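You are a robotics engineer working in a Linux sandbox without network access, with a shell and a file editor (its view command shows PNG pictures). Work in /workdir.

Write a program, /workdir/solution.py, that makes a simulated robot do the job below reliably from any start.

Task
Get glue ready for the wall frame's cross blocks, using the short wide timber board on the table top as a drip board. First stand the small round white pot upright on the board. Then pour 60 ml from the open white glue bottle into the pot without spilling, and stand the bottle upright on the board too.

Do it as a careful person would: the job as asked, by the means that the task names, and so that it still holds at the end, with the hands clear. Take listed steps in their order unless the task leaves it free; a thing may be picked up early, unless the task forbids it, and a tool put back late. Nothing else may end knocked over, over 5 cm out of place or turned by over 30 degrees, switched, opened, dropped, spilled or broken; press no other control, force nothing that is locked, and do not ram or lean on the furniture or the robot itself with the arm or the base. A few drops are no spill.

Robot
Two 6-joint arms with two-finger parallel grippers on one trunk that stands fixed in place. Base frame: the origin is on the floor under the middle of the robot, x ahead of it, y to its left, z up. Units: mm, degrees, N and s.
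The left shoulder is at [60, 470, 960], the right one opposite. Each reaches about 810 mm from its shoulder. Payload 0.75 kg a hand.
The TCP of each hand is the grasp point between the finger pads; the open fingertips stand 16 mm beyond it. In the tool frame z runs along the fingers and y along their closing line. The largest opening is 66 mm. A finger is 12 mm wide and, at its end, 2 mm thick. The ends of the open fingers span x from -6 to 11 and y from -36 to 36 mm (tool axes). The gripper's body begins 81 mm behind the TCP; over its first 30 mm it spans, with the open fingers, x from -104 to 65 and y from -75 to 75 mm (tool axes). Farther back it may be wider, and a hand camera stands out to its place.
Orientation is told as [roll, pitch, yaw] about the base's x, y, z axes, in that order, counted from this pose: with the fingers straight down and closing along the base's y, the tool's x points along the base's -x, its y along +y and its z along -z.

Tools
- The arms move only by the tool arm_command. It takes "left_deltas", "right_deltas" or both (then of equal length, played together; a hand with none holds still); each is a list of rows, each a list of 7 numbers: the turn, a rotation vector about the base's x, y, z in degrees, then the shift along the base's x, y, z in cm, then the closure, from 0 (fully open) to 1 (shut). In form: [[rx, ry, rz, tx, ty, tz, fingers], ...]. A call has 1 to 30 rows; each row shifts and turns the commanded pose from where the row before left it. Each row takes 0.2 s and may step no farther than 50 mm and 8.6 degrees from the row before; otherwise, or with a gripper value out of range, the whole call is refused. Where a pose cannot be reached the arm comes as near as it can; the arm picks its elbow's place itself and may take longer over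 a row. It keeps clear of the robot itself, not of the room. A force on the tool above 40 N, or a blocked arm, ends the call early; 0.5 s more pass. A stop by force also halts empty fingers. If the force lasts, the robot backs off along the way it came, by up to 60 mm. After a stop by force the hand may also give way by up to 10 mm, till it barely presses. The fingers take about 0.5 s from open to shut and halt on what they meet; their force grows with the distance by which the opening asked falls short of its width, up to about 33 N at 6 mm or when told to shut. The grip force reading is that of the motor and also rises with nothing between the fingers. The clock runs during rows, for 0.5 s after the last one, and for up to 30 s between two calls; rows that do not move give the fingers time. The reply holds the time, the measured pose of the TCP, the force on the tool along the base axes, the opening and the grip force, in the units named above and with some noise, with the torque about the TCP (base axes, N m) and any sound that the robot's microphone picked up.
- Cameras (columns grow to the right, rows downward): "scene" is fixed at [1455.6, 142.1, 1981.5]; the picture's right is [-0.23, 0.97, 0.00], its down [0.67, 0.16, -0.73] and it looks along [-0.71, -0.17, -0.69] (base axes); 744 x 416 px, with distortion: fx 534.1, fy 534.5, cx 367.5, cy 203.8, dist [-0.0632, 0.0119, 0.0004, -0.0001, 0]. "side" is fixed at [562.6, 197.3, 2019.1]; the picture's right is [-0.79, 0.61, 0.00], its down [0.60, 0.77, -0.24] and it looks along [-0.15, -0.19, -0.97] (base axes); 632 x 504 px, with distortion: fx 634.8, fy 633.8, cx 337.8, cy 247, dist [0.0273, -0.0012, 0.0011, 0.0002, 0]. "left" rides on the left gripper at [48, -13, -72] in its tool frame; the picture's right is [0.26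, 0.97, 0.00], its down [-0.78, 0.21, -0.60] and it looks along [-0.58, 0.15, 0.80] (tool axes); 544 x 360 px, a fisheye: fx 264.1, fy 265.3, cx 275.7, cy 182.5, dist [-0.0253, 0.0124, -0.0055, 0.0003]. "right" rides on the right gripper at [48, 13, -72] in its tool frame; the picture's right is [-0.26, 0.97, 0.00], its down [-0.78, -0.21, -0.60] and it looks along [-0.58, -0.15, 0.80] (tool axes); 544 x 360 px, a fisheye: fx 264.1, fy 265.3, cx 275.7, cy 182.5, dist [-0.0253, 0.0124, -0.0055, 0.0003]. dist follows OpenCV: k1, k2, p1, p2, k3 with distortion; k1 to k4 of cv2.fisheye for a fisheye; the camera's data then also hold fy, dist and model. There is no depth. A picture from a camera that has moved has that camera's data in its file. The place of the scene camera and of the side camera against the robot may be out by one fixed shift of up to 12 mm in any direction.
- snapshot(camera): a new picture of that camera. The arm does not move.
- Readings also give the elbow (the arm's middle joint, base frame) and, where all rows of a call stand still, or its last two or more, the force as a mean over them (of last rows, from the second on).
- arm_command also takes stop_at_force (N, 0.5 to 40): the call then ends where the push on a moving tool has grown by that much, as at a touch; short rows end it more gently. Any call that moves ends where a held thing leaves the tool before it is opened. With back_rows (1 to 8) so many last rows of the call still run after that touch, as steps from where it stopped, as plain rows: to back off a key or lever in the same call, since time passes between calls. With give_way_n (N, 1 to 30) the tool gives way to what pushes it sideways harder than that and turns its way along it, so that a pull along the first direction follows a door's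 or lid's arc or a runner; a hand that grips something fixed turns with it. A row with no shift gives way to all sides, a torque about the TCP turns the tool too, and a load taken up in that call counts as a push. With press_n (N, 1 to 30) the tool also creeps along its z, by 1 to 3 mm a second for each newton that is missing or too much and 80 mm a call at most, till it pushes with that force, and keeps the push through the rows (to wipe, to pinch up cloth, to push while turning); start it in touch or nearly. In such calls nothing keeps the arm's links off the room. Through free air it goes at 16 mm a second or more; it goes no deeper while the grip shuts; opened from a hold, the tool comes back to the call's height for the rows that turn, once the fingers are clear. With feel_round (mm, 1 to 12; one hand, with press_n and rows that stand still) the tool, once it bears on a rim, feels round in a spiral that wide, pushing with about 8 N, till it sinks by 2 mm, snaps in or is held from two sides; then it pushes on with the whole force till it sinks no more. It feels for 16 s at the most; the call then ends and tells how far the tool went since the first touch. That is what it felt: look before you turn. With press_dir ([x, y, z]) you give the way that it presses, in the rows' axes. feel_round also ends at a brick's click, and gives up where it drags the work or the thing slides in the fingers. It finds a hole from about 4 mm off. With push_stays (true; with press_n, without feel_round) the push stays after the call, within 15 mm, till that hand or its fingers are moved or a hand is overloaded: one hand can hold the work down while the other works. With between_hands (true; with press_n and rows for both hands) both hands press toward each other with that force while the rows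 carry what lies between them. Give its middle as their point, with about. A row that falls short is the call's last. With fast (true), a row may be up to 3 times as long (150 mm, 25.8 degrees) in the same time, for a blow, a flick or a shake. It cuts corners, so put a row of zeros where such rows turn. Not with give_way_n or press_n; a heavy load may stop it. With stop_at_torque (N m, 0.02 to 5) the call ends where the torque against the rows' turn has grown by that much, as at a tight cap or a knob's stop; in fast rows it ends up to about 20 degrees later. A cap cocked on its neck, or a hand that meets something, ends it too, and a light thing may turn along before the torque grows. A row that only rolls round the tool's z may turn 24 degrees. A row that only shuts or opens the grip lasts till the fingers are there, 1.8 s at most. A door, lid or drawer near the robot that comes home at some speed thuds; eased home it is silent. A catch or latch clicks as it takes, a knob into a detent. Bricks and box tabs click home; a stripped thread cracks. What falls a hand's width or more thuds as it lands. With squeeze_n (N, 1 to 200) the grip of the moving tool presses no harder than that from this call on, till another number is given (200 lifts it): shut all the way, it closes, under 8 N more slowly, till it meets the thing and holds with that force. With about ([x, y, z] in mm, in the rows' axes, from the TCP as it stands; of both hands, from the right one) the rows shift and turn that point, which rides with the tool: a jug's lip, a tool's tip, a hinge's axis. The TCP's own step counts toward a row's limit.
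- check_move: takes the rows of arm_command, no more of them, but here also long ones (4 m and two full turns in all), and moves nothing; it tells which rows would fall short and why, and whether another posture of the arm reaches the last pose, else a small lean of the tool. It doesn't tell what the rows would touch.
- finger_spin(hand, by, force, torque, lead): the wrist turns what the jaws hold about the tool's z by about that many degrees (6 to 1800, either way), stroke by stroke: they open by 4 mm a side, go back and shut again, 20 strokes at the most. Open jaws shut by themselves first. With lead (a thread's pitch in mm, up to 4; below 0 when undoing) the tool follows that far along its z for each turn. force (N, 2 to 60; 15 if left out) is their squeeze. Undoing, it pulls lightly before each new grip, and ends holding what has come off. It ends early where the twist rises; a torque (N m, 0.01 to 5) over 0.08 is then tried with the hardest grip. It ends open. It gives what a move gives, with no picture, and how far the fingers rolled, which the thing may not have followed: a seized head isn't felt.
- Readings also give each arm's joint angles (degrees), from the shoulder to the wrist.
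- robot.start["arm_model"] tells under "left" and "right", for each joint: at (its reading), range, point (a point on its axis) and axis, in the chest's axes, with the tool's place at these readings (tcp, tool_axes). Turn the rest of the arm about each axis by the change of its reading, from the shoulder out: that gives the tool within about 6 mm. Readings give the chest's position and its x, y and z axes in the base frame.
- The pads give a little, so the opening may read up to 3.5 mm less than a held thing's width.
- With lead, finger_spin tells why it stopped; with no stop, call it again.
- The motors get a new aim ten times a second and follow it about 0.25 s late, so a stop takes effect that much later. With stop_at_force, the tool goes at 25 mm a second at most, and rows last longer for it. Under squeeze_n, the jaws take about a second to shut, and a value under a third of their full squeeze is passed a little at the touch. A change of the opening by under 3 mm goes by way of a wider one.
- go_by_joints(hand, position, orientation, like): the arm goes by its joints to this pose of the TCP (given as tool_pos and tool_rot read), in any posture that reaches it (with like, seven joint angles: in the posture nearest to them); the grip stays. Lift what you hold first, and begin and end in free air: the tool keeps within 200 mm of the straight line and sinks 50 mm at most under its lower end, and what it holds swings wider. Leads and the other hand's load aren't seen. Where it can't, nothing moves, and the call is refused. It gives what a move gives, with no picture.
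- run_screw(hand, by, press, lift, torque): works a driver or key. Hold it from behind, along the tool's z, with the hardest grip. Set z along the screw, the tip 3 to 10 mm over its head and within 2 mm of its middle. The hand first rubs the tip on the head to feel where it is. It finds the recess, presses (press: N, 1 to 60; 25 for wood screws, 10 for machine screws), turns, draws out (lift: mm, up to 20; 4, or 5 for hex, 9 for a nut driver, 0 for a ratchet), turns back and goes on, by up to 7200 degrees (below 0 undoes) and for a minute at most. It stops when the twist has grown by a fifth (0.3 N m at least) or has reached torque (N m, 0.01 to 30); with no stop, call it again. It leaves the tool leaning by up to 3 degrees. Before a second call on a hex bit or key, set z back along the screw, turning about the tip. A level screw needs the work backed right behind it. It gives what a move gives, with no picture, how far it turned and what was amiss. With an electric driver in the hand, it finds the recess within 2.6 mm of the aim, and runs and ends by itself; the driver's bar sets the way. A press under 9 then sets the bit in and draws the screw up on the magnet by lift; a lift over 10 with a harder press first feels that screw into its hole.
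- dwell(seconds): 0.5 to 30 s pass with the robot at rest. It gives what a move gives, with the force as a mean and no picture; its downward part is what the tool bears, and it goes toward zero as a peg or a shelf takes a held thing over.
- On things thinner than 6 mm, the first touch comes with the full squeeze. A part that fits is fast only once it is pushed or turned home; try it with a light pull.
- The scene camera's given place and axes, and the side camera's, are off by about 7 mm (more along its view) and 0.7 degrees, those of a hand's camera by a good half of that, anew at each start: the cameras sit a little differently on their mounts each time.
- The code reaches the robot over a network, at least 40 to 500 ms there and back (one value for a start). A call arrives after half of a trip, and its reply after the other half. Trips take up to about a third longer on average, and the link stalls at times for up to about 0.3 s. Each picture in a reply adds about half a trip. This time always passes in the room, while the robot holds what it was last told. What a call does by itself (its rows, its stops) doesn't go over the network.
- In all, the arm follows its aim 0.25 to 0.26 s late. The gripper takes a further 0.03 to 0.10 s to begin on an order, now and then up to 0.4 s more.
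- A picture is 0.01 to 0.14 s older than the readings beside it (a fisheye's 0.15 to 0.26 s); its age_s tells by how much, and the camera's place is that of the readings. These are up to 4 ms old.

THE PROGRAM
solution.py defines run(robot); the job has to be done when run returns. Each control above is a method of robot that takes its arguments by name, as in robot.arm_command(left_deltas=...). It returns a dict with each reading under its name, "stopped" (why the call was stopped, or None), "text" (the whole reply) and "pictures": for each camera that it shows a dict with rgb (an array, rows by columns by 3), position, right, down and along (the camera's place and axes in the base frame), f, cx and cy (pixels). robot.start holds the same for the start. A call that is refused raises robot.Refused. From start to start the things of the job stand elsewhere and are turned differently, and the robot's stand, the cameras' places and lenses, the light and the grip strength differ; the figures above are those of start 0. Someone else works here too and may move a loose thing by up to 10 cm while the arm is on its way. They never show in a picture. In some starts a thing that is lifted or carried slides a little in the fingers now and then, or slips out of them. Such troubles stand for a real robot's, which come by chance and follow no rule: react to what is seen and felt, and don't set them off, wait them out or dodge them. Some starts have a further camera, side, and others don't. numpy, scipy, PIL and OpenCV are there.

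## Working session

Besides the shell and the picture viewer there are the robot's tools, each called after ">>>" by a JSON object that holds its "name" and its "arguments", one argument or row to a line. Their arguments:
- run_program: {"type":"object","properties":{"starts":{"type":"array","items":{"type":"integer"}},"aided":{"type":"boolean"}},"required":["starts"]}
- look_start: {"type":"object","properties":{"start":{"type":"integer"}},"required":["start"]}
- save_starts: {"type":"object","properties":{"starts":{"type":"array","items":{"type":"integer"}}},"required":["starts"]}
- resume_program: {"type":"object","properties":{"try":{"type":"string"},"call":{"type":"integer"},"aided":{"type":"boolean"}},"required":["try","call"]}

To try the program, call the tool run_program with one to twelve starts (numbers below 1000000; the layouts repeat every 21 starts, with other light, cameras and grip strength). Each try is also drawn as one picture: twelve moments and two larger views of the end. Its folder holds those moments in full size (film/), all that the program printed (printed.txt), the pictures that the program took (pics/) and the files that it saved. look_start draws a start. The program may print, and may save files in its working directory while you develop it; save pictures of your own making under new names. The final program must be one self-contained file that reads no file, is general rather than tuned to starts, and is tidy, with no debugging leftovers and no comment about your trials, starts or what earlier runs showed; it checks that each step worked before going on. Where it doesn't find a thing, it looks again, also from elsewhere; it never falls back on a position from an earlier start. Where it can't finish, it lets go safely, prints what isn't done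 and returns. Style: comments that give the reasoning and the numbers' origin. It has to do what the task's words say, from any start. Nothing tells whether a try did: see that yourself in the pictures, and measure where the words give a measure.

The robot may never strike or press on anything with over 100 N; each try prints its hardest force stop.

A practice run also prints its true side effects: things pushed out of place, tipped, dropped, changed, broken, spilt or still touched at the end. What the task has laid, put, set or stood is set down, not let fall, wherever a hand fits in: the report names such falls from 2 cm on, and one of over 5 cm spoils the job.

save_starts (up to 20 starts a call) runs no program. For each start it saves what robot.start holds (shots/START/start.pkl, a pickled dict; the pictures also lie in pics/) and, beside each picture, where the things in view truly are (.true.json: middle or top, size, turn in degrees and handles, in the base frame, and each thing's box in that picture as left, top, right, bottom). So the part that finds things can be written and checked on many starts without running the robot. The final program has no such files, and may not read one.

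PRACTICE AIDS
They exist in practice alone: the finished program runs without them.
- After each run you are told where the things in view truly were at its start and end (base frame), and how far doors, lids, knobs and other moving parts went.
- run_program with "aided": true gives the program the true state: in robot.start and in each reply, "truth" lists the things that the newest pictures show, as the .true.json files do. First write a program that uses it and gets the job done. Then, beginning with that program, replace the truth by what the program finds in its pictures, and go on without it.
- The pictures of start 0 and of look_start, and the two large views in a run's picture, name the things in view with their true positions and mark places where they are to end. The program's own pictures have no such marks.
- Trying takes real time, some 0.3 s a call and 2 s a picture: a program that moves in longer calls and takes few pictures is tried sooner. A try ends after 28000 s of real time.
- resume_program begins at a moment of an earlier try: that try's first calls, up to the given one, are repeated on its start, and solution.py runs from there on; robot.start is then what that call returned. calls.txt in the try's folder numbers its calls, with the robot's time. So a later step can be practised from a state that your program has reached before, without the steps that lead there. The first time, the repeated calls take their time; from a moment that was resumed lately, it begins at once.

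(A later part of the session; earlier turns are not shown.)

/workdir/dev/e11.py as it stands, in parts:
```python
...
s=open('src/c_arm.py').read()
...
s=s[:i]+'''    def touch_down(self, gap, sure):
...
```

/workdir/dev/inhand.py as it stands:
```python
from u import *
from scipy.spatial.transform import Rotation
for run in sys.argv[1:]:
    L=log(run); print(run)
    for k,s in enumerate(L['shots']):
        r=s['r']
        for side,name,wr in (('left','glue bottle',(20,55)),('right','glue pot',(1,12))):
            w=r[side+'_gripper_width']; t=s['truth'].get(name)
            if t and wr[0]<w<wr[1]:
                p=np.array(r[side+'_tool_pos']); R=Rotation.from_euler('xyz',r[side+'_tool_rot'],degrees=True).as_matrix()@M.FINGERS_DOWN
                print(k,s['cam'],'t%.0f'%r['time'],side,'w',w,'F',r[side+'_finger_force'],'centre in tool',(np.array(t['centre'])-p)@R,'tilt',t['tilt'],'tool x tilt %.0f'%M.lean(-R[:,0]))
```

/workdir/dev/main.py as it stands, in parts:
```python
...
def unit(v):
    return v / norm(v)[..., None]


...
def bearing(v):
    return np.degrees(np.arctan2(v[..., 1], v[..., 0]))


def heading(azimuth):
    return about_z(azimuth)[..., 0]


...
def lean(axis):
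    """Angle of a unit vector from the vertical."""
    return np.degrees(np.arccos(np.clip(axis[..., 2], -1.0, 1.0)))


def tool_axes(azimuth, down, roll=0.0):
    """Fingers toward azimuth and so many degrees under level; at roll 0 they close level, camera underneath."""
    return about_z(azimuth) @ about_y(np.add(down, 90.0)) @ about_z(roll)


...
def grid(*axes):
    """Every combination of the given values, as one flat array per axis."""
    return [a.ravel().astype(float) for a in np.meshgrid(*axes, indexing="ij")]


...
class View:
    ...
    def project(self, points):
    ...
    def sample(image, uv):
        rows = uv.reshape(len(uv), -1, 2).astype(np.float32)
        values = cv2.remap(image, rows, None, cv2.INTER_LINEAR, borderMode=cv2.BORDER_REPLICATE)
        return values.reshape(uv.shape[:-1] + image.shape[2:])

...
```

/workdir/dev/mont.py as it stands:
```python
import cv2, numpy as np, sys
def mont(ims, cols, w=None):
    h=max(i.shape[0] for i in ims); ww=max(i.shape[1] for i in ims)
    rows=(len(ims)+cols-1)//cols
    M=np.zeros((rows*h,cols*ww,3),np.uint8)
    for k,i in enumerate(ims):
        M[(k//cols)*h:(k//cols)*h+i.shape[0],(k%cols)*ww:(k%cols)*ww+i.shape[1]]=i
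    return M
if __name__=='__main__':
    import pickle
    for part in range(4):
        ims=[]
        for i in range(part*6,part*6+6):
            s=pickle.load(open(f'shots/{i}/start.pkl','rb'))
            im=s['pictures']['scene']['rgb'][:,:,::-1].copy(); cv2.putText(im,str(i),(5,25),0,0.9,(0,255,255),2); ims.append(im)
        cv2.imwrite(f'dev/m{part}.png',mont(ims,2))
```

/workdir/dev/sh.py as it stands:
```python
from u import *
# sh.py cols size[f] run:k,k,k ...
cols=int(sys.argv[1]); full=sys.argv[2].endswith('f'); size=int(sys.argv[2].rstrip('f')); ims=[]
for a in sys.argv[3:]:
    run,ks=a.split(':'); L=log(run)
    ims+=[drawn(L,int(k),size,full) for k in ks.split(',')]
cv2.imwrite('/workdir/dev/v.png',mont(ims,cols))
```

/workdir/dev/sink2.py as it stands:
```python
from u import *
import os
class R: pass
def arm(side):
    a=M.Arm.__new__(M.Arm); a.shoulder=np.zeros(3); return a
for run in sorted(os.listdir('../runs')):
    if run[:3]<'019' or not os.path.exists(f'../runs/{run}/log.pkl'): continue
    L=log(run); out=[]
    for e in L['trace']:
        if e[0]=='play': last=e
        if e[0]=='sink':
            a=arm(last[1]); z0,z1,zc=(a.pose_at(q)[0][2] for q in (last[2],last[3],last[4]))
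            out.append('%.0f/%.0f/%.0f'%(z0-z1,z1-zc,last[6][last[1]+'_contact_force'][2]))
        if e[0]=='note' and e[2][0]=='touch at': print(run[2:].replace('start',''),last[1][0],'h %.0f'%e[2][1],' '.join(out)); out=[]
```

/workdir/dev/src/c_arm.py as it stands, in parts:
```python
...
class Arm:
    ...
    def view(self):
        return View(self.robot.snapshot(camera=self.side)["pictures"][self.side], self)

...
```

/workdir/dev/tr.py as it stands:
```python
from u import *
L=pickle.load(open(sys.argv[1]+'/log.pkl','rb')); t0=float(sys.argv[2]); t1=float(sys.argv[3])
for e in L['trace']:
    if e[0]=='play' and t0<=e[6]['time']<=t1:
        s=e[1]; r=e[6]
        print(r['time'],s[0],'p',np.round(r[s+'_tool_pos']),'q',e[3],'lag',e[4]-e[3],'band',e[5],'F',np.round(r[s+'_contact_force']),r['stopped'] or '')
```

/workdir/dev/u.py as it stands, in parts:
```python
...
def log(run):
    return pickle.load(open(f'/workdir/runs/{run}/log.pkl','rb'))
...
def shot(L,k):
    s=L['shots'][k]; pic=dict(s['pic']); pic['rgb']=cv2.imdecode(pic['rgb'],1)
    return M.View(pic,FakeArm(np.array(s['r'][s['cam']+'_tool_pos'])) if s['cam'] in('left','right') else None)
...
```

```bash
cd /workdir/dev; python3 sink2.py | grep "^4_"; for s in 10 11 16 17; do echo == $s; grep -h "TROUBLE\|STOP\|miss\|TEXT\|FAKED\|width\|STANDS\|ranged\|ML\|refused" ../runs/024_start$s/notes.txt | cut -c1-150; grep collar ../runs/024_start$s/notes.txt | awk '{printf "%s%s ", $1,$3}'; echo; done
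```

```text
4_10 r h 7 11/-8/6 0/-5/10 2/-6/12 1/5/14 -0/5/6 -0/10/4
4_10 l h 39 4/-20/1 1/-8/4 6/-11/-4 4/-5/4 7/-6/4 6/-5/5 1/0/7 1/-0/2 -1/10/12
4_10 l h 17 5/-6/4 3/-4/4 5/-5/4 7/-5/3 6/-5/4 7/-6/1 6/-5/4 8/-6/3 3/-0/7 -1/6/10 0/11/12
4_10 l h -3 5/-35/1 2/-16/4 1/-17/-3 1/-12/1 5/-13/0 6/-8/5 6/-12/7 -1/-0/9 1/5/6 -0/4/5 0/11/9
4_11 r h 2 9/-7/4 3/-11/5 5/-13/6 2/-5/12 0/0/2 -1/6/10
4_11 l h 34 3/-3/4 6/-5/2 7/-3/4 7/-3/4 6/-3/4 2/1/8 0/6/11 1/10/11
4_11 l h -1 9/-6/4 5/-11/0 7/-5/3 6/-5/4 1/1/6 -0/6/4
4_16 r h 0 2/-9/6 7/-6/3 8/-24/4 0/-22/6 0/-0/4 -0/5/8 0/10/12
4_16 l h 40 3/-11/0 6/-9/-4 4/-5/3 5/-5/4 4/-4/3 4/-3/6 0/3/9 0/3/5 -0/8/9
4_16 l h -2 6/-6/4 6/-12/-4 7/-5/3 7/-5/5 -0/2/8 -0/7/10
4_17 r h 3 18/-6/6 6/-6/5 6/-7/7 2/-2/5 0/4/13 0/9/7
4_17 l h 37 2/-7/4 7/-14/-2 7/-9/4 5/-8/4 6/-8/4 2/-4/6 -0/2/7 -0/7/7
4_17 l h 4 10/-9/3 6/-11/4 5/-9/4 1/-5/5 1/-2/4 -1/-0/7 1/8/10
== 10
[53] width 5.3
[74] ranged 12.11 0.51
[74] STANDS pot spare 4.28 true margin 41.01
[125] width 40.7
[131] FAKED 35.0 30.6
[132] TROUBLE the bottle has slid in the fingers
[177] ranged 11.98 0.57
[177] STANDS pot spare 5.85 true margin 41.01
[226] width 39.5
[231] FAKED 10.2 39.3
[254] TROUBLE the bottle has slid in the fingers
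[303] ranged 11.37 0.57
[303] STANDS pot spare 5.72 true margin 41.01
[359] width 40.1
[405] ML 4.56 depth 92.43 mouth [ 4.2 -2.9  0. ]
[412] ML 33.79 depth 94.73 mouth [ 3.6 -2.4  0. ]
[418] ML 44.52 depth 95.33 mouth [ 3.1 -1.9  0. ]
[425] ML 55.74 depth 96.24 mouth [ 2.8 -1.6  0. ]
[432] ML 58.92 depth 96.08 mouth [ 2.  -2.1  0. ]
[443] ranged 11.69 0.53
[447] ranged 15.04 0.54
[456] ranged 14.55 0.57
[459] ranged 14.21 0.55
[478] ranged 13.04 0.53
[478] STANDS bottle spare 27.93 true margin 58.03
[125]0.0 [132]34.0 [226]1.0 [233]11.0 [239]5.0 [243]3.0 [248]-2.0 [359]1.0 [361]0.0 [369]-5.0 [373]-1.0 [379]-3.0 [382]-3.0 [384]-4.0 [387]-4.0 [390]-4.0 [392]-4.0 [394]-4.0 [396]-4.0 [398]-4.0 [400]-4.0 [402]-4.0 [405]-4.0 [412]-4.0 [418]-5.0 [425]-4.0 [432]-4.0 [447]-8.0 [456]-4.0 [459]-9.0 
== 11
[49] width 4.5
[73] ranged 6.4 0.47
[73] STANDS pot spare 32.12 true margin 68.95
[116] width 43.6
[121] FAKED 34.8 44.1
[123] TROUBLE the bottle has slid in the fingers
[172] ranged 5.11 0.57
[176] ranged 5.81 0.57
[176] STANDS pot spare 32.34 true margin 68.95
[219] width 41.2
[223] FAKED 6.3 41.1
[268] ML 13.33 depth 88.68 mouth [ 3.  -5.3  0. ]
[275] ML 40.37 depth 90.98 mouth [ 3.2 -2.3  0. ]
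[282] ML 49.67 depth 91.21 mouth [3.4 0.8 0. ]
[289] ML 51.66 depth 91.81 mouth [4.  1.8 0. ]
[295] ML 59.31 depth 92.72 mouth [4.  1.2 0. ]
[305] ranged 4.83 0.53
[309] ranged 6.96 0.51
[314] ranged 7.9 0.51
[326] ranged 7.78 0.5
[326] STANDS bottle spare 33.7 true margin 65.03
[116]10.0 [123]26.0 [219]1.0 [225]5.0 [231]1.0 [238]5.0 [246]4.0 [249]5.0 [251]5.0 [253]4.0 [255]4.0 [257]4.0 [259]4.0 [261]4.0 [263]4.0 [265]4.0 [268]5.0 [275]4.0 [282]4.0 [289]4.0 [295]4.0 [309]2.0 [314]4.0 
== 16
[43] width 3.6
[64] ranged 10.07 0.49
[64] STANDS pot spare 29.4 true margin 66.38
[108] width 42.5
[112] FAKED 35.9 35.4
[114] TROUBLE the bottle has slid in the fingers
[159] ranged 5.72 0.57
[159] STANDS pot spare 30.9 true margin 66.38
[204] width 41.4
[209] FAKED 8.9 41.2
[252] ML 29.52 depth 100.04 mouth [6.5 0.2 0. ]
[258] ML 41.21 depth 100.95 mouth [ 6.5 -0.3  0. ]
[265] ML 53.29 depth 102.06 mouth [ 6. -1.  0.]
[272] ML 57.23 depth 102.14 mouth [ 6.5 -1.2  0. ]
[278] ML 61.75 depth 102.24 mouth [ 6.7 -1.3  0. ]
[289] ranged 5.65 0.54
[293] ranged 4.2 0.55
[306] ranged 3.8 0.54
[306] STANDS bottle spare 33.57 true margin 65.68
[108]1.0 [114]41.0 [204]-1.0 [210]8.0 [214]5.0 [220]8.0 [226]7.0 [228]8.0 [230]8.0 [232]8.0 [235]8.0 [237]7.0 [239]7.0 [241]7.0 [243]7.0 [245]7.0 [246]7.0 [248]7.0 [252]7.0 [258]7.0 [265]7.0 [272]7.0 [278]7.0 [289]4.0 [293]5.0 
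== 17
[44] width 4.6
[65] ranged 8.23 0.45
[65] STANDS pot spare 27.96 true margin 63.1
[98] width 42.1
[103] FAKED 32.2 40.5
[104] TROUBLE the bottle has slid in the fingers
[153] ranged 11.19 0.5
[153] STANDS pot spare 25.24 true margin 63.1
[190] width 41.9
[194] FAKED 8.1 41.4
[236] ML 10.91 depth 88.96 mouth [ 0.7 -4.   0. ]
[244] ML 29.97 depth 91.26 mouth [-0.5 -4.3  0. ]
[251] ML 47.35 depth 92.79 mouth [-1.1 -4.8  0. ]
[258] ML 52.67 depth 93.08 mouth [-0.9 -4.5  0. ]
[265] ML 60.28 depth 93.65 mouth [-0.9 -3.9  0. ]
[276] ranged 9.88 0.44
[283] ranged 10.66 0.43
[285] ranged 11.13 0.44
[299] ranged 10.21 0.41
[299] STANDS bottle spare 20.27 true margin 50.64
[98]1.0 [104]31.0 [190]0.0 [196]7.0 [200]4.0 [206]4.0 [212]4.0 [214]3.0 [217]4.0 [221]4.0 [223]4.0 [225]4.0 [228]4.0 [230]4.0 [233]3.0 [236]4.0 [244]4.0 [251]5.0 [258]4.0 [265]3.0 [276]1.0 [283]3.0 [285]4.0 
```

```bash
cd /workdir/dev; python3 inhand.py 024_start11 | grep left.w | head -12; python3 inhand.py 024_start10 | grep "left w" | head -14;  grep -h "plan bottle\|update bottle\|collar" ../runs/024_start11/notes.txt | head -14; grep "^\[[4-7][0-9]\]" ../runs/024_start10/notes.txt | cut -c1-170; python3 tr.py ../runs/024_start10 58 76 | cut -c1-200
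```

```text
18 left t116 left w 43.6 F 23.7 centre in tool [ -0.  -27.2  22. ] tilt 0 tool x tilt 20
19 left t123 left w 44.1 F 24.4 centre in tool [ 32.7 -23.   32.9] tilt 1 tool x tilt 20
28 left t219 left w 41.2 F 23.9 centre in tool [ 20.8 -23.5   5.5] tilt 2 tool x tilt 19
29 left t225 left w 41.1 F 24.1 centre in tool [ 27.8 -19.4   6.9] tilt 2 tool x tilt 20
30 right t228 left w 41.1 F 24.3 centre in tool [ 27.5 -19.3   6.6] tilt 2 tool x tilt 19
31 right t231 left w 41.2 F 24.3 centre in tool [ 28.1 -19.5   6.2] tilt 2 tool x tilt 19
32 left t231 left w 41.2 F 24.3 centre in tool [ 27.2 -19.6   5.9] tilt 2 tool x tilt 19
33 left t238 left w 41.1 F 23.8 centre in tool [ 12.3 -20.   -4.1] tilt 7 tool x tilt 20
34 left t246 left w 40.9 F 23.7 centre in tool [-3.6 -1.4 -6.2] tilt 64 tool x tilt 65
35 right t246 left w 40.9 F 23.7 centre in tool [-3.6 -1.4 -6.2] tilt 64 tool x tilt 65
36 left t249 left w 40.9 F 23.9 centre in tool [-4.2 -1.9 -7.5] tilt 63 tool x tilt 65
37 right t249 left w 40.9 F 23.9 centre in tool [-4.2 -1.9 -7.5] tilt 63 tool x tilt 65
19 left t125 left w 40.7 F 25.3 centre in tool [ 23.1  -7.  -13.9] tilt 4 tool x tilt 19
20 left t132 left w 30.6 F 23.2 centre in tool [56.1 -3.6 -4.2] tilt 1 tool x tilt 20
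28 left t226 left w 39.5 F 24.6 centre in tool [ 24.2  -7.4 -15.9] tilt 3 tool x tilt 20
29 left t233 left w 39.3 F 25.0 centre in tool [ 33.3  -6.7 -12.5] tilt 1 tool x tilt 20
30 right t236 left w 39.3 F 24.8 centre in tool [ 32.6  -6.4 -12.1] tilt 1 tool x tilt 20
31 right t239 left w 39.3 F 25.3 centre in tool [ 33.3  -7.3 -12.5] tilt 1 tool x tilt 20
32 left t239 left w 39.3 F 25.3 centre in tool [ 32.4  -7.3 -12.8] tilt 1 tool x tilt 20
33 left t243 left w 38.3 F 22.3 centre in tool [ 34.9 -11.2 -13.7] tilt 5 tool x tilt 20
34 left t248 left w 37.6 F 21.1 centre in tool [ 24.7  -4.  -14.8] tilt 58 tool x tilt 64
42 left t359 left w 40.1 F 24.4 centre in tool [ 23.5  -7.5 -14.2] tilt 3 tool x tilt 19
43 left t361 left w 40.1 F 25.0 centre in tool [ 21.9  -7.3 -14.7] tilt 1 tool x tilt 19
44 right t364 left w 39.9 F 25.3 centre in tool [ 22.1  -7.5 -14.3] tilt 2 tool x tilt 20
45 right t369 left w 39.9 F 24.6 centre in tool [ 21.8  -7.4 -14.6] tilt 2 tool x tilt 19
46 left t369 left w 39.9 F 24.6 centre in tool [ 20.9  -7.4 -14.9] tilt 2 tool x tilt 19
[88] plan bottle [  0.1 326.2  20. ]
[110] update bottle #16 q 0.43 err [18.2 30.6  5.3] yaw 4.66 tilt [-7.6  0.6]
[113] update bottle #17 q 0.24 err [-17.3  18.3  -8. ] yaw 5.48 tilt [-0.9  0.6]
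[116] collar 10.0 2.0 0.54
[123] collar 26.0 4.0 0.55
[193] plan bottle [  0.1 -33.9  20. ]
[212] update bottle #26 q 0.45 err [14.1 30.8  3.7] yaw 8.74 tilt [-7.3  0.7]
[215] update bottle #27 q 0.25 err [5.9 7.4 6.6] yaw 8.31 tilt [-3.3  0.3]
[219] collar 1.0 2.0 0.8
[225] collar 5.0 2.0 0.81
[231] collar 1.0 2.0 0.81
[238] collar 5.0 2.0 0.8
[246] collar 4.0 4.0 0.72
[249] collar 5.0 4.0 0.66
[47] update pot #10 q 0.43 err [-0.8  4.3 -0.4] yaw  tilt [-3.6 -1.6]
[50] confirm pot #11 q 0.39 err [15.8 10.   6.9] yaw  tilt [-3.7 -1.2]
[53] width 5.3
[55] set_down [-33.4 286.1   4.3] lean 4.09 2 slant 15.0 error [12.8  5.   0.4] margin 52.5 stretch 571.22
[59] update board #12 q 0.53 err [10.4  8.3 -0.3] yaw 0.08 tilt [0. 0.]
[59] held 0 pot #12 q 0.51 err [13.8 18.4 27.8] yaw  tilt [ 5.7 -0.2]
[59] set_down [ -4.5  -9.9 -18.2] lean 20.53 21 slant 15.0 error [15.8 10.2 15.8] margin 52.5 stretch 574.56
[62] update board #13 q 0.54 err [10.6  7.9 -0.2] yaw 0.06 tilt [0. 0.]
[62] held 0 pot #13 q 0.57 err [14.4 20.4 25.5] yaw  tilt [0.1 0.6]
[62] set_down [ 1.5 -4.2 -3.1] lean 14.9 15 slant 15.0 error [14.8 14.  17.3] margin 52.5 stretch 571.0
[68] touch at 7.37 9.97 [-0.2 -0.8  0.4  0.1  0.1  0.3]
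[74] update board #14 q 0.5 err [10.6  7.7 -0.2] yaw 0.04 tilt [0. 0.]
[74] ranged 12.11 0.51
[74] on board pot #14 q 0.52 err [16.  10.9  7.9] yaw  tilt [0.3 1.1]
[74] STANDS pot spare 4.28 true margin 41.01
[78] inspect [0.49, 0.49] bottle #15 q 0.43 err [  5.1 -12.4 -12.8] yaw 0.33 tilt [-3.2  3.6]
[78] aim [-2.2 46.9 11.5]
59.0 r p [ 530.   47. 1006.] q [ 45.6  53.4  38.3  11.9  38.6 -24.8] lag [ 0.2 -0.6 -0.6  0.1 -0.6 -0.1] band [ 1.   1.   0.   0.3 -1.   0.5] F [-20. -21.  -5.] 
60.9 r p [526.  42. 992.] q [ 46.7  54.4  37.1   4.7  42.7 -19.8] lag [ 0.2 -0.2 -1.3 -0.5  0.1  0.7] band [ 1.  1. -1. -1.  1.  1.] F [-21. -22.  -6.] 
61.8 r p [526.  42. 989.] q [ 46.9  54.6  37.    3.9  42.7 -18.8] lag [ 0.1 -0.  -1.4  0.1  0.2  0.3] band [ 0.1  1.  -1.   0.7  1.  -0.1] F [-5. -7.  3.] 
63.5 r p [526.  42. 978.] q [ 46.9  55.   38.5   4.   40.9 -18.7] lag [ 0.1 -0.2 -0.6  0.2 -0.1 -0. ] band [-0.   0.8  0.5  1.  -0.  -1. ] F [5. 6. 6.] 
64.5 r p [527.  44. 977.] q [ 46.9  55.   38.8   4.1  39.9 -19. ] lag [ 0.  -0.5  0.4  0.2 -0.6 -0. ] band [-0.6  0.5  1.   1.  -1.  -1. ] F [ 8. 10. 10.] 
65.4 r p [526.  45. 975.] q [ 47.1  54.8  39.7   4.3  39.  -19.3] lag [-0.2 -0.8  0.4  0.1  0.1  0.3] band [-1.   0.3  1.   0.5  1.  -0.2] F [17. 19. 12.] 
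66.4 r p [525.  45. 974.] q [ 47.2  54.6  40.3   3.8  38.6 -19.3] lag [-0.5  0.2  0.1 -0.1  0.8  0.9] band [-1.   1.   0.4  0.2  1.   1. ] F [18. 21. 14.] 
67.3 r p [525.  44. 974.] q [ 47.   54.6  40.3   4.6  38.9 -19.2] lag [-0.6  0.6 -0.7 -0.2  1.1  1. ] band [-1.   1.  -1.  -0.2  1.   1. ] F [-7. -4.  6.] 
68.3 r p [526.  43. 975.] q [ 47.   54.7  39.8   4.4  39.5 -19.1] lag [-0.6  0.9 -0.4 -0.7  0.7  1.1] band [-1.   1.  -0.3 -1.   0.1  1. ] F [-18. -14.   4.] 
69.1 r p [526.  43. 975.] q [ 46.9  54.6  40.1   4.5  39.2 -19.3] lag [-0.1 -0.6  0.  -0.   0.4  0.5] band [ 1.  -0.4  0.5  0.9 -0.9 -0.7] F [20. 21. 12.] 
70.2 r p [525.  41. 970.] q [ 46.9  54.6  40.7   4.5  39.3 -18.9] lag [-0.1 -0.6 -0.6 -0.   0.3  0.1] band [ 1.  -0.4 -0.7  0.9 -1.  -1. ] F [0. 1. 2.] 
71.4 r p [524.  41. 970.] q [ 46.9  54.6  40.7   4.7  39.4 -19.1] lag [-0.1 -0.6 -0.6 -0.2  0.2  0.3] band [ 1.  -0.4 -0.7  0.3 -1.  -0.4] F [-1.  2.  2.] 
73.0 r p [ 524.   39. 1002.] q [ 46.8  54.7  33.5   3.9  47.8 -17.9] lag [-0.  -1.4 -1.6 -0.5  0.8  0.5] band [ 1.  -1.  -1.  -0.5  0.6  0.3] F [-12. -13.  -7.] 
74.1 r p [ 525.   41. 1012.] q [ 46.9  54.7  32.3   3.8  48.  -17.9] lag [ 0.  -1.8 -1.3  0.3 -0.1 -0.2] band [ 1.  -1.  -0.3  1.  -1.  -1. ] F [ 2.  1. -4.] 
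```

```bash
cd /workdir/dev; python3 sh.py 3 330f 024_start11:16,17,18,26,27,28; grep -h "update bottle" ../runs/02[1-4]*/notes.txt | cut -c1-100 | paste - -
```

```text
[88] update bottle #15 q 0.41 err [10.3 11.9  8.4] yaw -5.11 tilt [-4.7  0.2]	[90] update bottle #16 q 0.42 err [ 1.9 -3.   0.7] yaw -4.26 tilt [-5.1 -0.1]
[90] update bottle #14 q 0.39 err [16.   2.6  6.3] yaw 2.8 tilt [-1.6 -4.5]	[95] update bottle #15 q 0.43 err [4.6 0.3 4.3] yaw 2.73 tilt [-1.8 -2.6]
[89] update bottle #15 q 0.35 err [ 0.5 -4.2  0.2] yaw -1.01 tilt [ 2.3 -3.1]	[92] update bottle #16 q 0.36 err [ 0.1 14.7 -1.9] yaw -0.55 tilt [ 1.8 -3.4]
[96] update bottle #15 q 0.36 err [20.  23.2 -5.1] yaw 5.29 tilt [1.4 0.6]	[101] update bottle #16 q 0.43 err [11.2 -0.6  0.9] yaw 4.74 tilt [ 0.9 -0.5]
[91] update bottle #15 q 0.47 err [22.5 18.8 -2.3] yaw 0.63 tilt [ 0.1 -0.5]	[94] update bottle #16 q 0.44 err [ 3.  -1.3  2.4] yaw 1.81 tilt [ 0.4 -0.2]
[106] update bottle #15 q 0.4 err [ -1.7 -12.6  -3.1] yaw 1.5 tilt [ 3.6 -1.9]	[110] update bottle #16 q 0.47 err [-10.5 -10.5  -0.1] yaw 0.78 tilt [ 3.8 -1.4]
[738] update bottle #59 q 0.17 err [-31.2  24.3  22.7] yaw 39.67 tilt [ 1.9 -3. ]	[119] update bottle #16 q 0.41 err [11.9 -3.4 -3.5] yaw -0.86 tilt [3.1 0.7]
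[125] update bottle #17 q 0.41 err [  9.6 -10.4  -1.8] yaw -0.1 tilt [2.9 0.9]	[81] update bottle #15 q 0.47 err [-17.5 -13.2  -4.7] yaw 2.23 tilt [2.4 1.7]
[84] update bottle #16 q 0.43 err [ 4.5 -0.2 -1.6] yaw 1.65 tilt [1.4 0.9]	[133] update bottle #18 q 0.45 err [-3.7 -6.5 -4. ] yaw -5.2 tilt [ 3.4 -1.6]
[136] update bottle #19 q 0.37 err [ 3.4 -6.9 -0. ] yaw -3.82 tilt [ 2.9 -2.1]	[596] update bottle #53 q 0.38 err [-4.4 -5.7 -2.8] yaw -1.96 tilt [ 3.7 -2. ]
[600] update bottle #54 q 0.38 err [ 3.3 -5.7 -1. ] yaw -2.11 tilt [ 3.5 -2.1]	[181] update bottle #27 q 0.38 err [17.4  1.6  8. ] yaw 0.86 tilt [-1.9 -4.1]
[186] update bottle #28 q 0.41 err [4.3 1.3 3.6] yaw 2.63 tilt [-2.2 -3.1]	[424] update bottle #67 q 0.43 err [14.9  7.8  4.9] yaw 5.23 tilt [-2.  -1.7]
[427] update bottle #68 q 0.41 err [0.9 4.2 0.6] yaw 5.77 tilt [-1.7 -1.1]	[134] update bottle #18 q 0.39 err [24.3 21.3 -4.3] yaw -1.32 tilt [ 1.3 -0.2]
[140] update bottle #19 q 0.44 err [6.6 0.9 0.5] yaw 0.16 tilt [ 1.1 -0.2]	[118] update bottle #17 q 0.42 err [ -1.5 -12.5  -2.8] yaw 1.56 tilt [ 3.7 -1.7]
[121] update bottle #18 q 0.44 err [-10.6 -10.8  -0.6] yaw 0.08 tilt [ 3.9 -1.3]	[173] update bottle #26 q 0.37 err [ 9.5 27.6  4.7] yaw 1.0 tilt [-3.  -1.3]
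[177] update bottle #27 q 0.45 err [14.1  5.8 -1.6] yaw 1.42 tilt [-2.9 -1.9]	[270] update bottle #35 q 0.44 err [11.6 27.1  3.8] yaw -2.56 tilt [-2.7 -1.9]
[274] update bottle #36 q 0.45 err [13.1  7.1  0. ] yaw -0.71 tilt [-3.2 -2. ]	[362] update bottle #44 q 0.39 err [11.5 27.3  5.4] yaw 0.65 tilt [-2.9 -1.1]
[366] update bottle #45 q 0.44 err [14.4  7.2 -1.8] yaw 1.63 tilt [-2.9 -2.1]	[109] update bottle #15 q 0.38 err [5.  0.8 5.5] yaw -3.23 tilt [0.7 2.4]
[113] update bottle #16 q 0.39 err [ 9.4 12.3  0.1] yaw -1.46 tilt [0.5 2.3]	[215] update bottle #24 q 0.37 err [4.4 0.8 6.3] yaw -4.91 tilt [1.  2.3]
[218] update bottle #25 q 0.36 err [ 9.5 12.4 -0.8] yaw -3.48 tilt [0.3 2.3]	[300] update bottle #32 q 0.37 err [4.3 2.3 4.2] yaw -4.4 tilt [0.6 2.6]
[304] update bottle #33 q 0.4 err [ 9.7 11.9  0.4] yaw -5.07 tilt [0.3 2.6]	[118] update bottle #17 q 0.38 err [ 9.7 27.3  5.5] yaw -1.87 tilt [-3.  -1.6]
[122] update bottle #18 q 0.44 err [14.7  5.9 -2.7] yaw 0.32 tilt [-3. -2.]	[219] update bottle #26 q 0.47 err [12.4 26.5  3.5] yaw -3.67 tilt [-2.4 -1.8]
[222] update bottle #27 q 0.44 err [15.8  7.5  1.5] yaw -2.2 tilt [-3.3 -1.9]	[352] update bottle #40 q 0.43 err [12.  26.9  4.8] yaw -1.66 tilt [-2.8 -1.9]
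[356] update bottle #41 q 0.43 err [14.5  6.7 -0.5] yaw -0.17 tilt [-3.1 -2.1]	[110] update bottle #16 q 0.43 err [18.2 30.6  5.3] yaw 4.66 tilt [-7.6  0.6]
[113] update bottle #17 q 0.24 err [-17.3  18.3  -8. ] yaw 5.48 tilt [-0.9  0.6]	[212] update bottle #26 q 0.45 err [14.1 30.8  3.7] yaw 8.74 tilt [-7.3  0.7]
[215] update bottle #27 q 0.25 err [5.9 7.4 6.6] yaw 8.31 tilt [-3.3  0.3]	[100] update bottle #15 q 0.35 err [ 4.1  3.3 -0.8] yaw -1.9 tilt [1.5 2.5]
[103] update bottle #16 q 0.35 err [-8.5  6.9  1.5] yaw -0.69 tilt [1.2 2.4]	[198] update bottle #24 q 0.32 err [ 4.6  3.2 -0.1] yaw -3.54 tilt [1.5 2.7]
[200] update bottle #25 q 0.36 err [-7.9  6.1 -0.2] yaw -3.07 tilt [1.8 2.3]	[90] update bottle #13 q 0.41 err [3.4 6.  5.1] yaw 2.27 tilt [ 0.5 -1.9]
[93] update bottle #14 q 0.42 err [-2.6 -3.7  0.2] yaw 2.2 tilt [ 0.4 -1.9]	[183] update bottle #21 q 0.4 err [4.4 5.9 4.8] yaw -0.11 tilt [ 0.4 -2.3]
[186] update bottle #22 q 0.4 err [-1.8 -3.9  1.8] yaw -0.16 tilt [ 0.4 -2.1]	
```

View /workdir/dev/v.png

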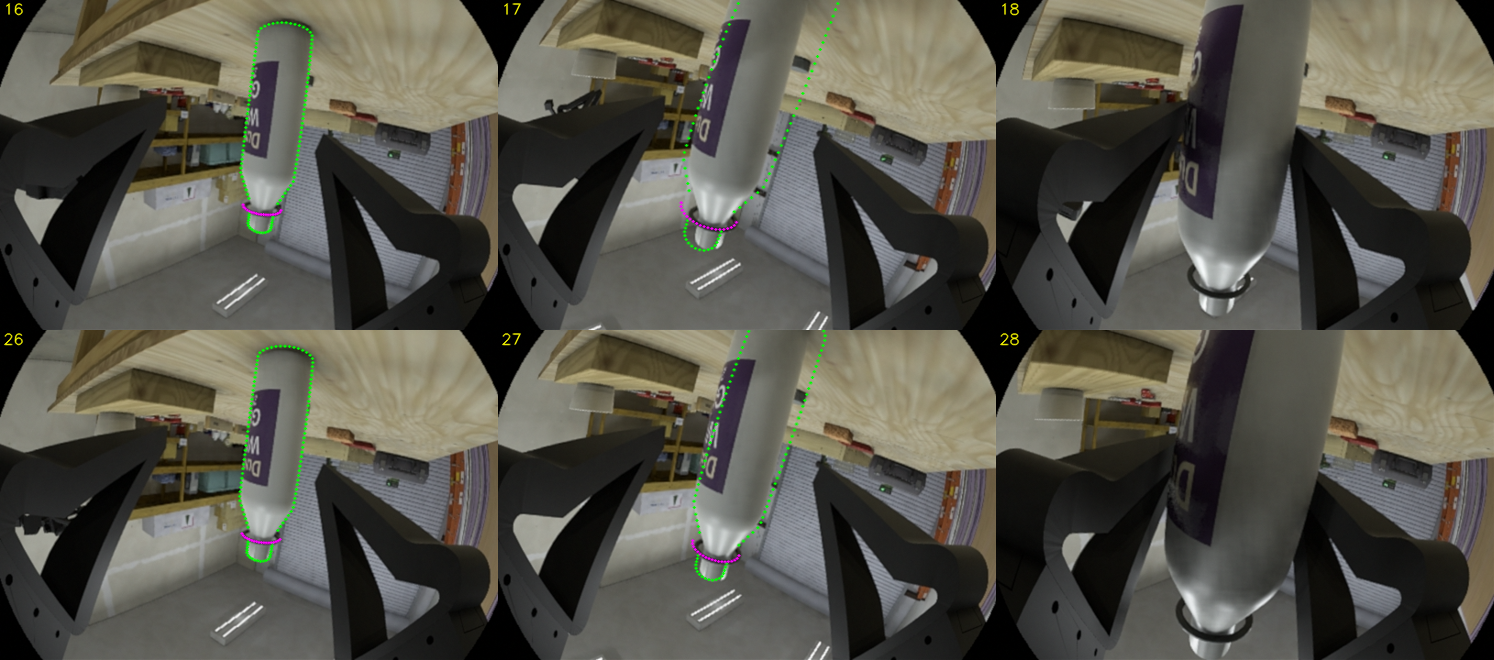

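```bash
cd /workdir/dev; cat > o4.py <<'E'
from u import *
from scipy.spatial.transform import Rotation
def collar(view, foot, axes):
    eye = (view.eye - foot) @ axes
    out = M.heading(M.bearing(eye) + np.linspace(-80, 80, 21))
    ahead, aside, drop = M.grid(np.arange(-24, 31, 3), np.arange(-12, 13), np.arange(-24, 75))
    sh=np.stack([ahead,aside,-drop],-1)
    ring = M.COLLAR_RADIUS*out + M.UP*M.COLLAR_Z + sh[:,None]
    across = M.unit(np.cross(np.cross(M.UP,out), ring - eye))
    S=lambda uv: np.concatenate([view.sample(view.smooth,uv[i:i+20000]) for i in range(0,len(uv),20000)])
    here,a,b = (S(view.project(foot + (ring + k*across) @ axes.T))[...,0] for k in (0,3,-3))
    dip = np.maximum(np.minimum(a,b)-here,0)
    score = np.mean(dip/(dip+0.6),1)
    return sh[score.argmax()],score.max()
for run in sys.argv[1:]:
    L=log(run); held=None; prev=None; out=[]
    for e in L['trace']:
        if e[0]=='note' and e[2][0]=='width' and e[2][1]>20: held=None
        if e[0]=='note' and e[2][0] in('collar','own'):
            k=e[1]-1 if e[2][0]=='collar' else e[2][1]; s=L['shots'][k]
            if s['cam']!='left': continue
            r=s['r']; p=np.array(r['left_tool_pos']); R=Rotation.from_euler('xyz',r['left_tool_rot'],degrees=True).as_matrix()@M.FINGERS_DOWN
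            v=shot(L,k)
            if held is None:
                down=round((M.lean(R[:,2])-90)/5)*5; A=M.tool_axes(0.,down).T
                held=(v.axes@(p+R@(-96*A[:,2])-v.eye), v.axes@R@A); out.append('\n  GRIP w%.1f d%d'%(r['left_gripper_width'],down)); n=0
            n+=1
            if n>7: continue
            t=time.time(); sh,sc=collar(v,v.eye+held[0]@v.axes,v.axes.T@held[1])
            out.append('(%d %d %d %.2f)'%(*sh,sc))
    print(run,' '.join(out),'%.2f'%(time.time()-t))
E
python3 o4.py 022_start3 022_start19 022_start15 022_start1 023_start8 024_start10 024_start11 024_start16 024_start17
```

```text
022_start3 
  GRIP w41.1 d10 (6 3 11 0.63) (6 3 11 0.62) (6 3 11 0.62) (3 3 5 0.65) (6 4 10 0.60) (3 4 2 0.63) (3 4 2 0.64) 0.49
022_start19 
  GRIP w41.9 d20 (3 4 10 0.67) (3 4 10 0.67) (3 4 10 0.66) (3 4 10 0.60) (0 3 6 0.64) (0 3 6 0.63) (0 3 7 0.66) 2.27
022_start15 
  GRIP w40.4 d0 (0 0 16 0.44) (-3 -1 9 0.45) (-6 -1 2 0.45) (0 0 15 0.45) (0 0 15 0.40) (0 0 15 0.43) (-3 -1 8 0.41) 
  GRIP w41.1 d10 (6 -1 11 0.63) (6 -1 11 0.63) (6 -1 11 0.63) (3 -1 19 0.61) 0.63
022_start1 
  GRIP w44.4 d20 (12 4 11 0.65) 
  GRIP w42.1 d20 (6 1 4 0.66) (9 2 7 0.67) (6 2 5 0.67) (12 3 14 0.63) (6 2 6 0.66) (3 2 1 0.63) (3 2 1 0.67) 1.09
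023_start8 
  GRIP w43.1 d20 (0 -2 2 0.65) (0 0 -37 0.68) 
  GRIP w42.6 d20 (0 -1 -1 0.64) (-18 11 -69 0.31) 
  GRIP w42.6 d15 (3 0 6 0.66) (3 -1 -4 0.66) (3 -1 -4 0.66) (0 -1 -8 0.66) (0 -1 -8 0.64) (0 -1 -8 0.67) (3 -1 -4 0.63) 3.37
024_start10 
  GRIP w40.7 d20 (3 11 5 0.67) (3 7 -33 0.70) 
  GRIP w39.5 d20 (0 10 4 0.66) (0 8 -8 0.69) (0 8 -8 0.69) (-6 8 -8 0.66) (-12 9 -11 0.61) 
  GRIP w40.1 d20 (3 10 5 0.67) (3 9 5 0.68) (6 10 9 0.68) (3 9 5 0.67) (-3 8 1 0.64) (-3 8 2 0.66) (0 8 5 0.65) 0.81
024_start11 
  GRIP w43.6 d20 (21 3 20 0.60) (30 2 -12 0.53) 
  GRIP w41.2 d20 (0 -1 6 0.66) (-3 -1 -2 0.66) (-3 -1 -2 0.65) (0 -1 2 0.64) (3 -2 5 0.57) (6 -1 8 0.52) (3 -1 5 0.56) 0.68
024_start16 
  GRIP w42.5 d20 (3 -7 0 0.69) (0 -3 -44 0.65) 
  GRIP w41.4 d20 (0 -5 5 0.69) (0 -4 -4 0.70) (0 -4 -4 0.71) (0 -4 -4 0.64) (0 -3 -4 0.63) (3 -3 -1 0.62) (0 -3 -3 0.57) 0.71
024_start17 
  GRIP w42.1 d10 (3 6 12 0.60) (3 4 -24 0.69) 
  GRIP w41.9 d10 (3 7 15 0.60) (0 5 3 0.64) (3 6 8 0.63) (0 5 5 0.64) (0 6 6 0.57) (0 5 5 0.59) (0 5 5 0.64) 0.64
```

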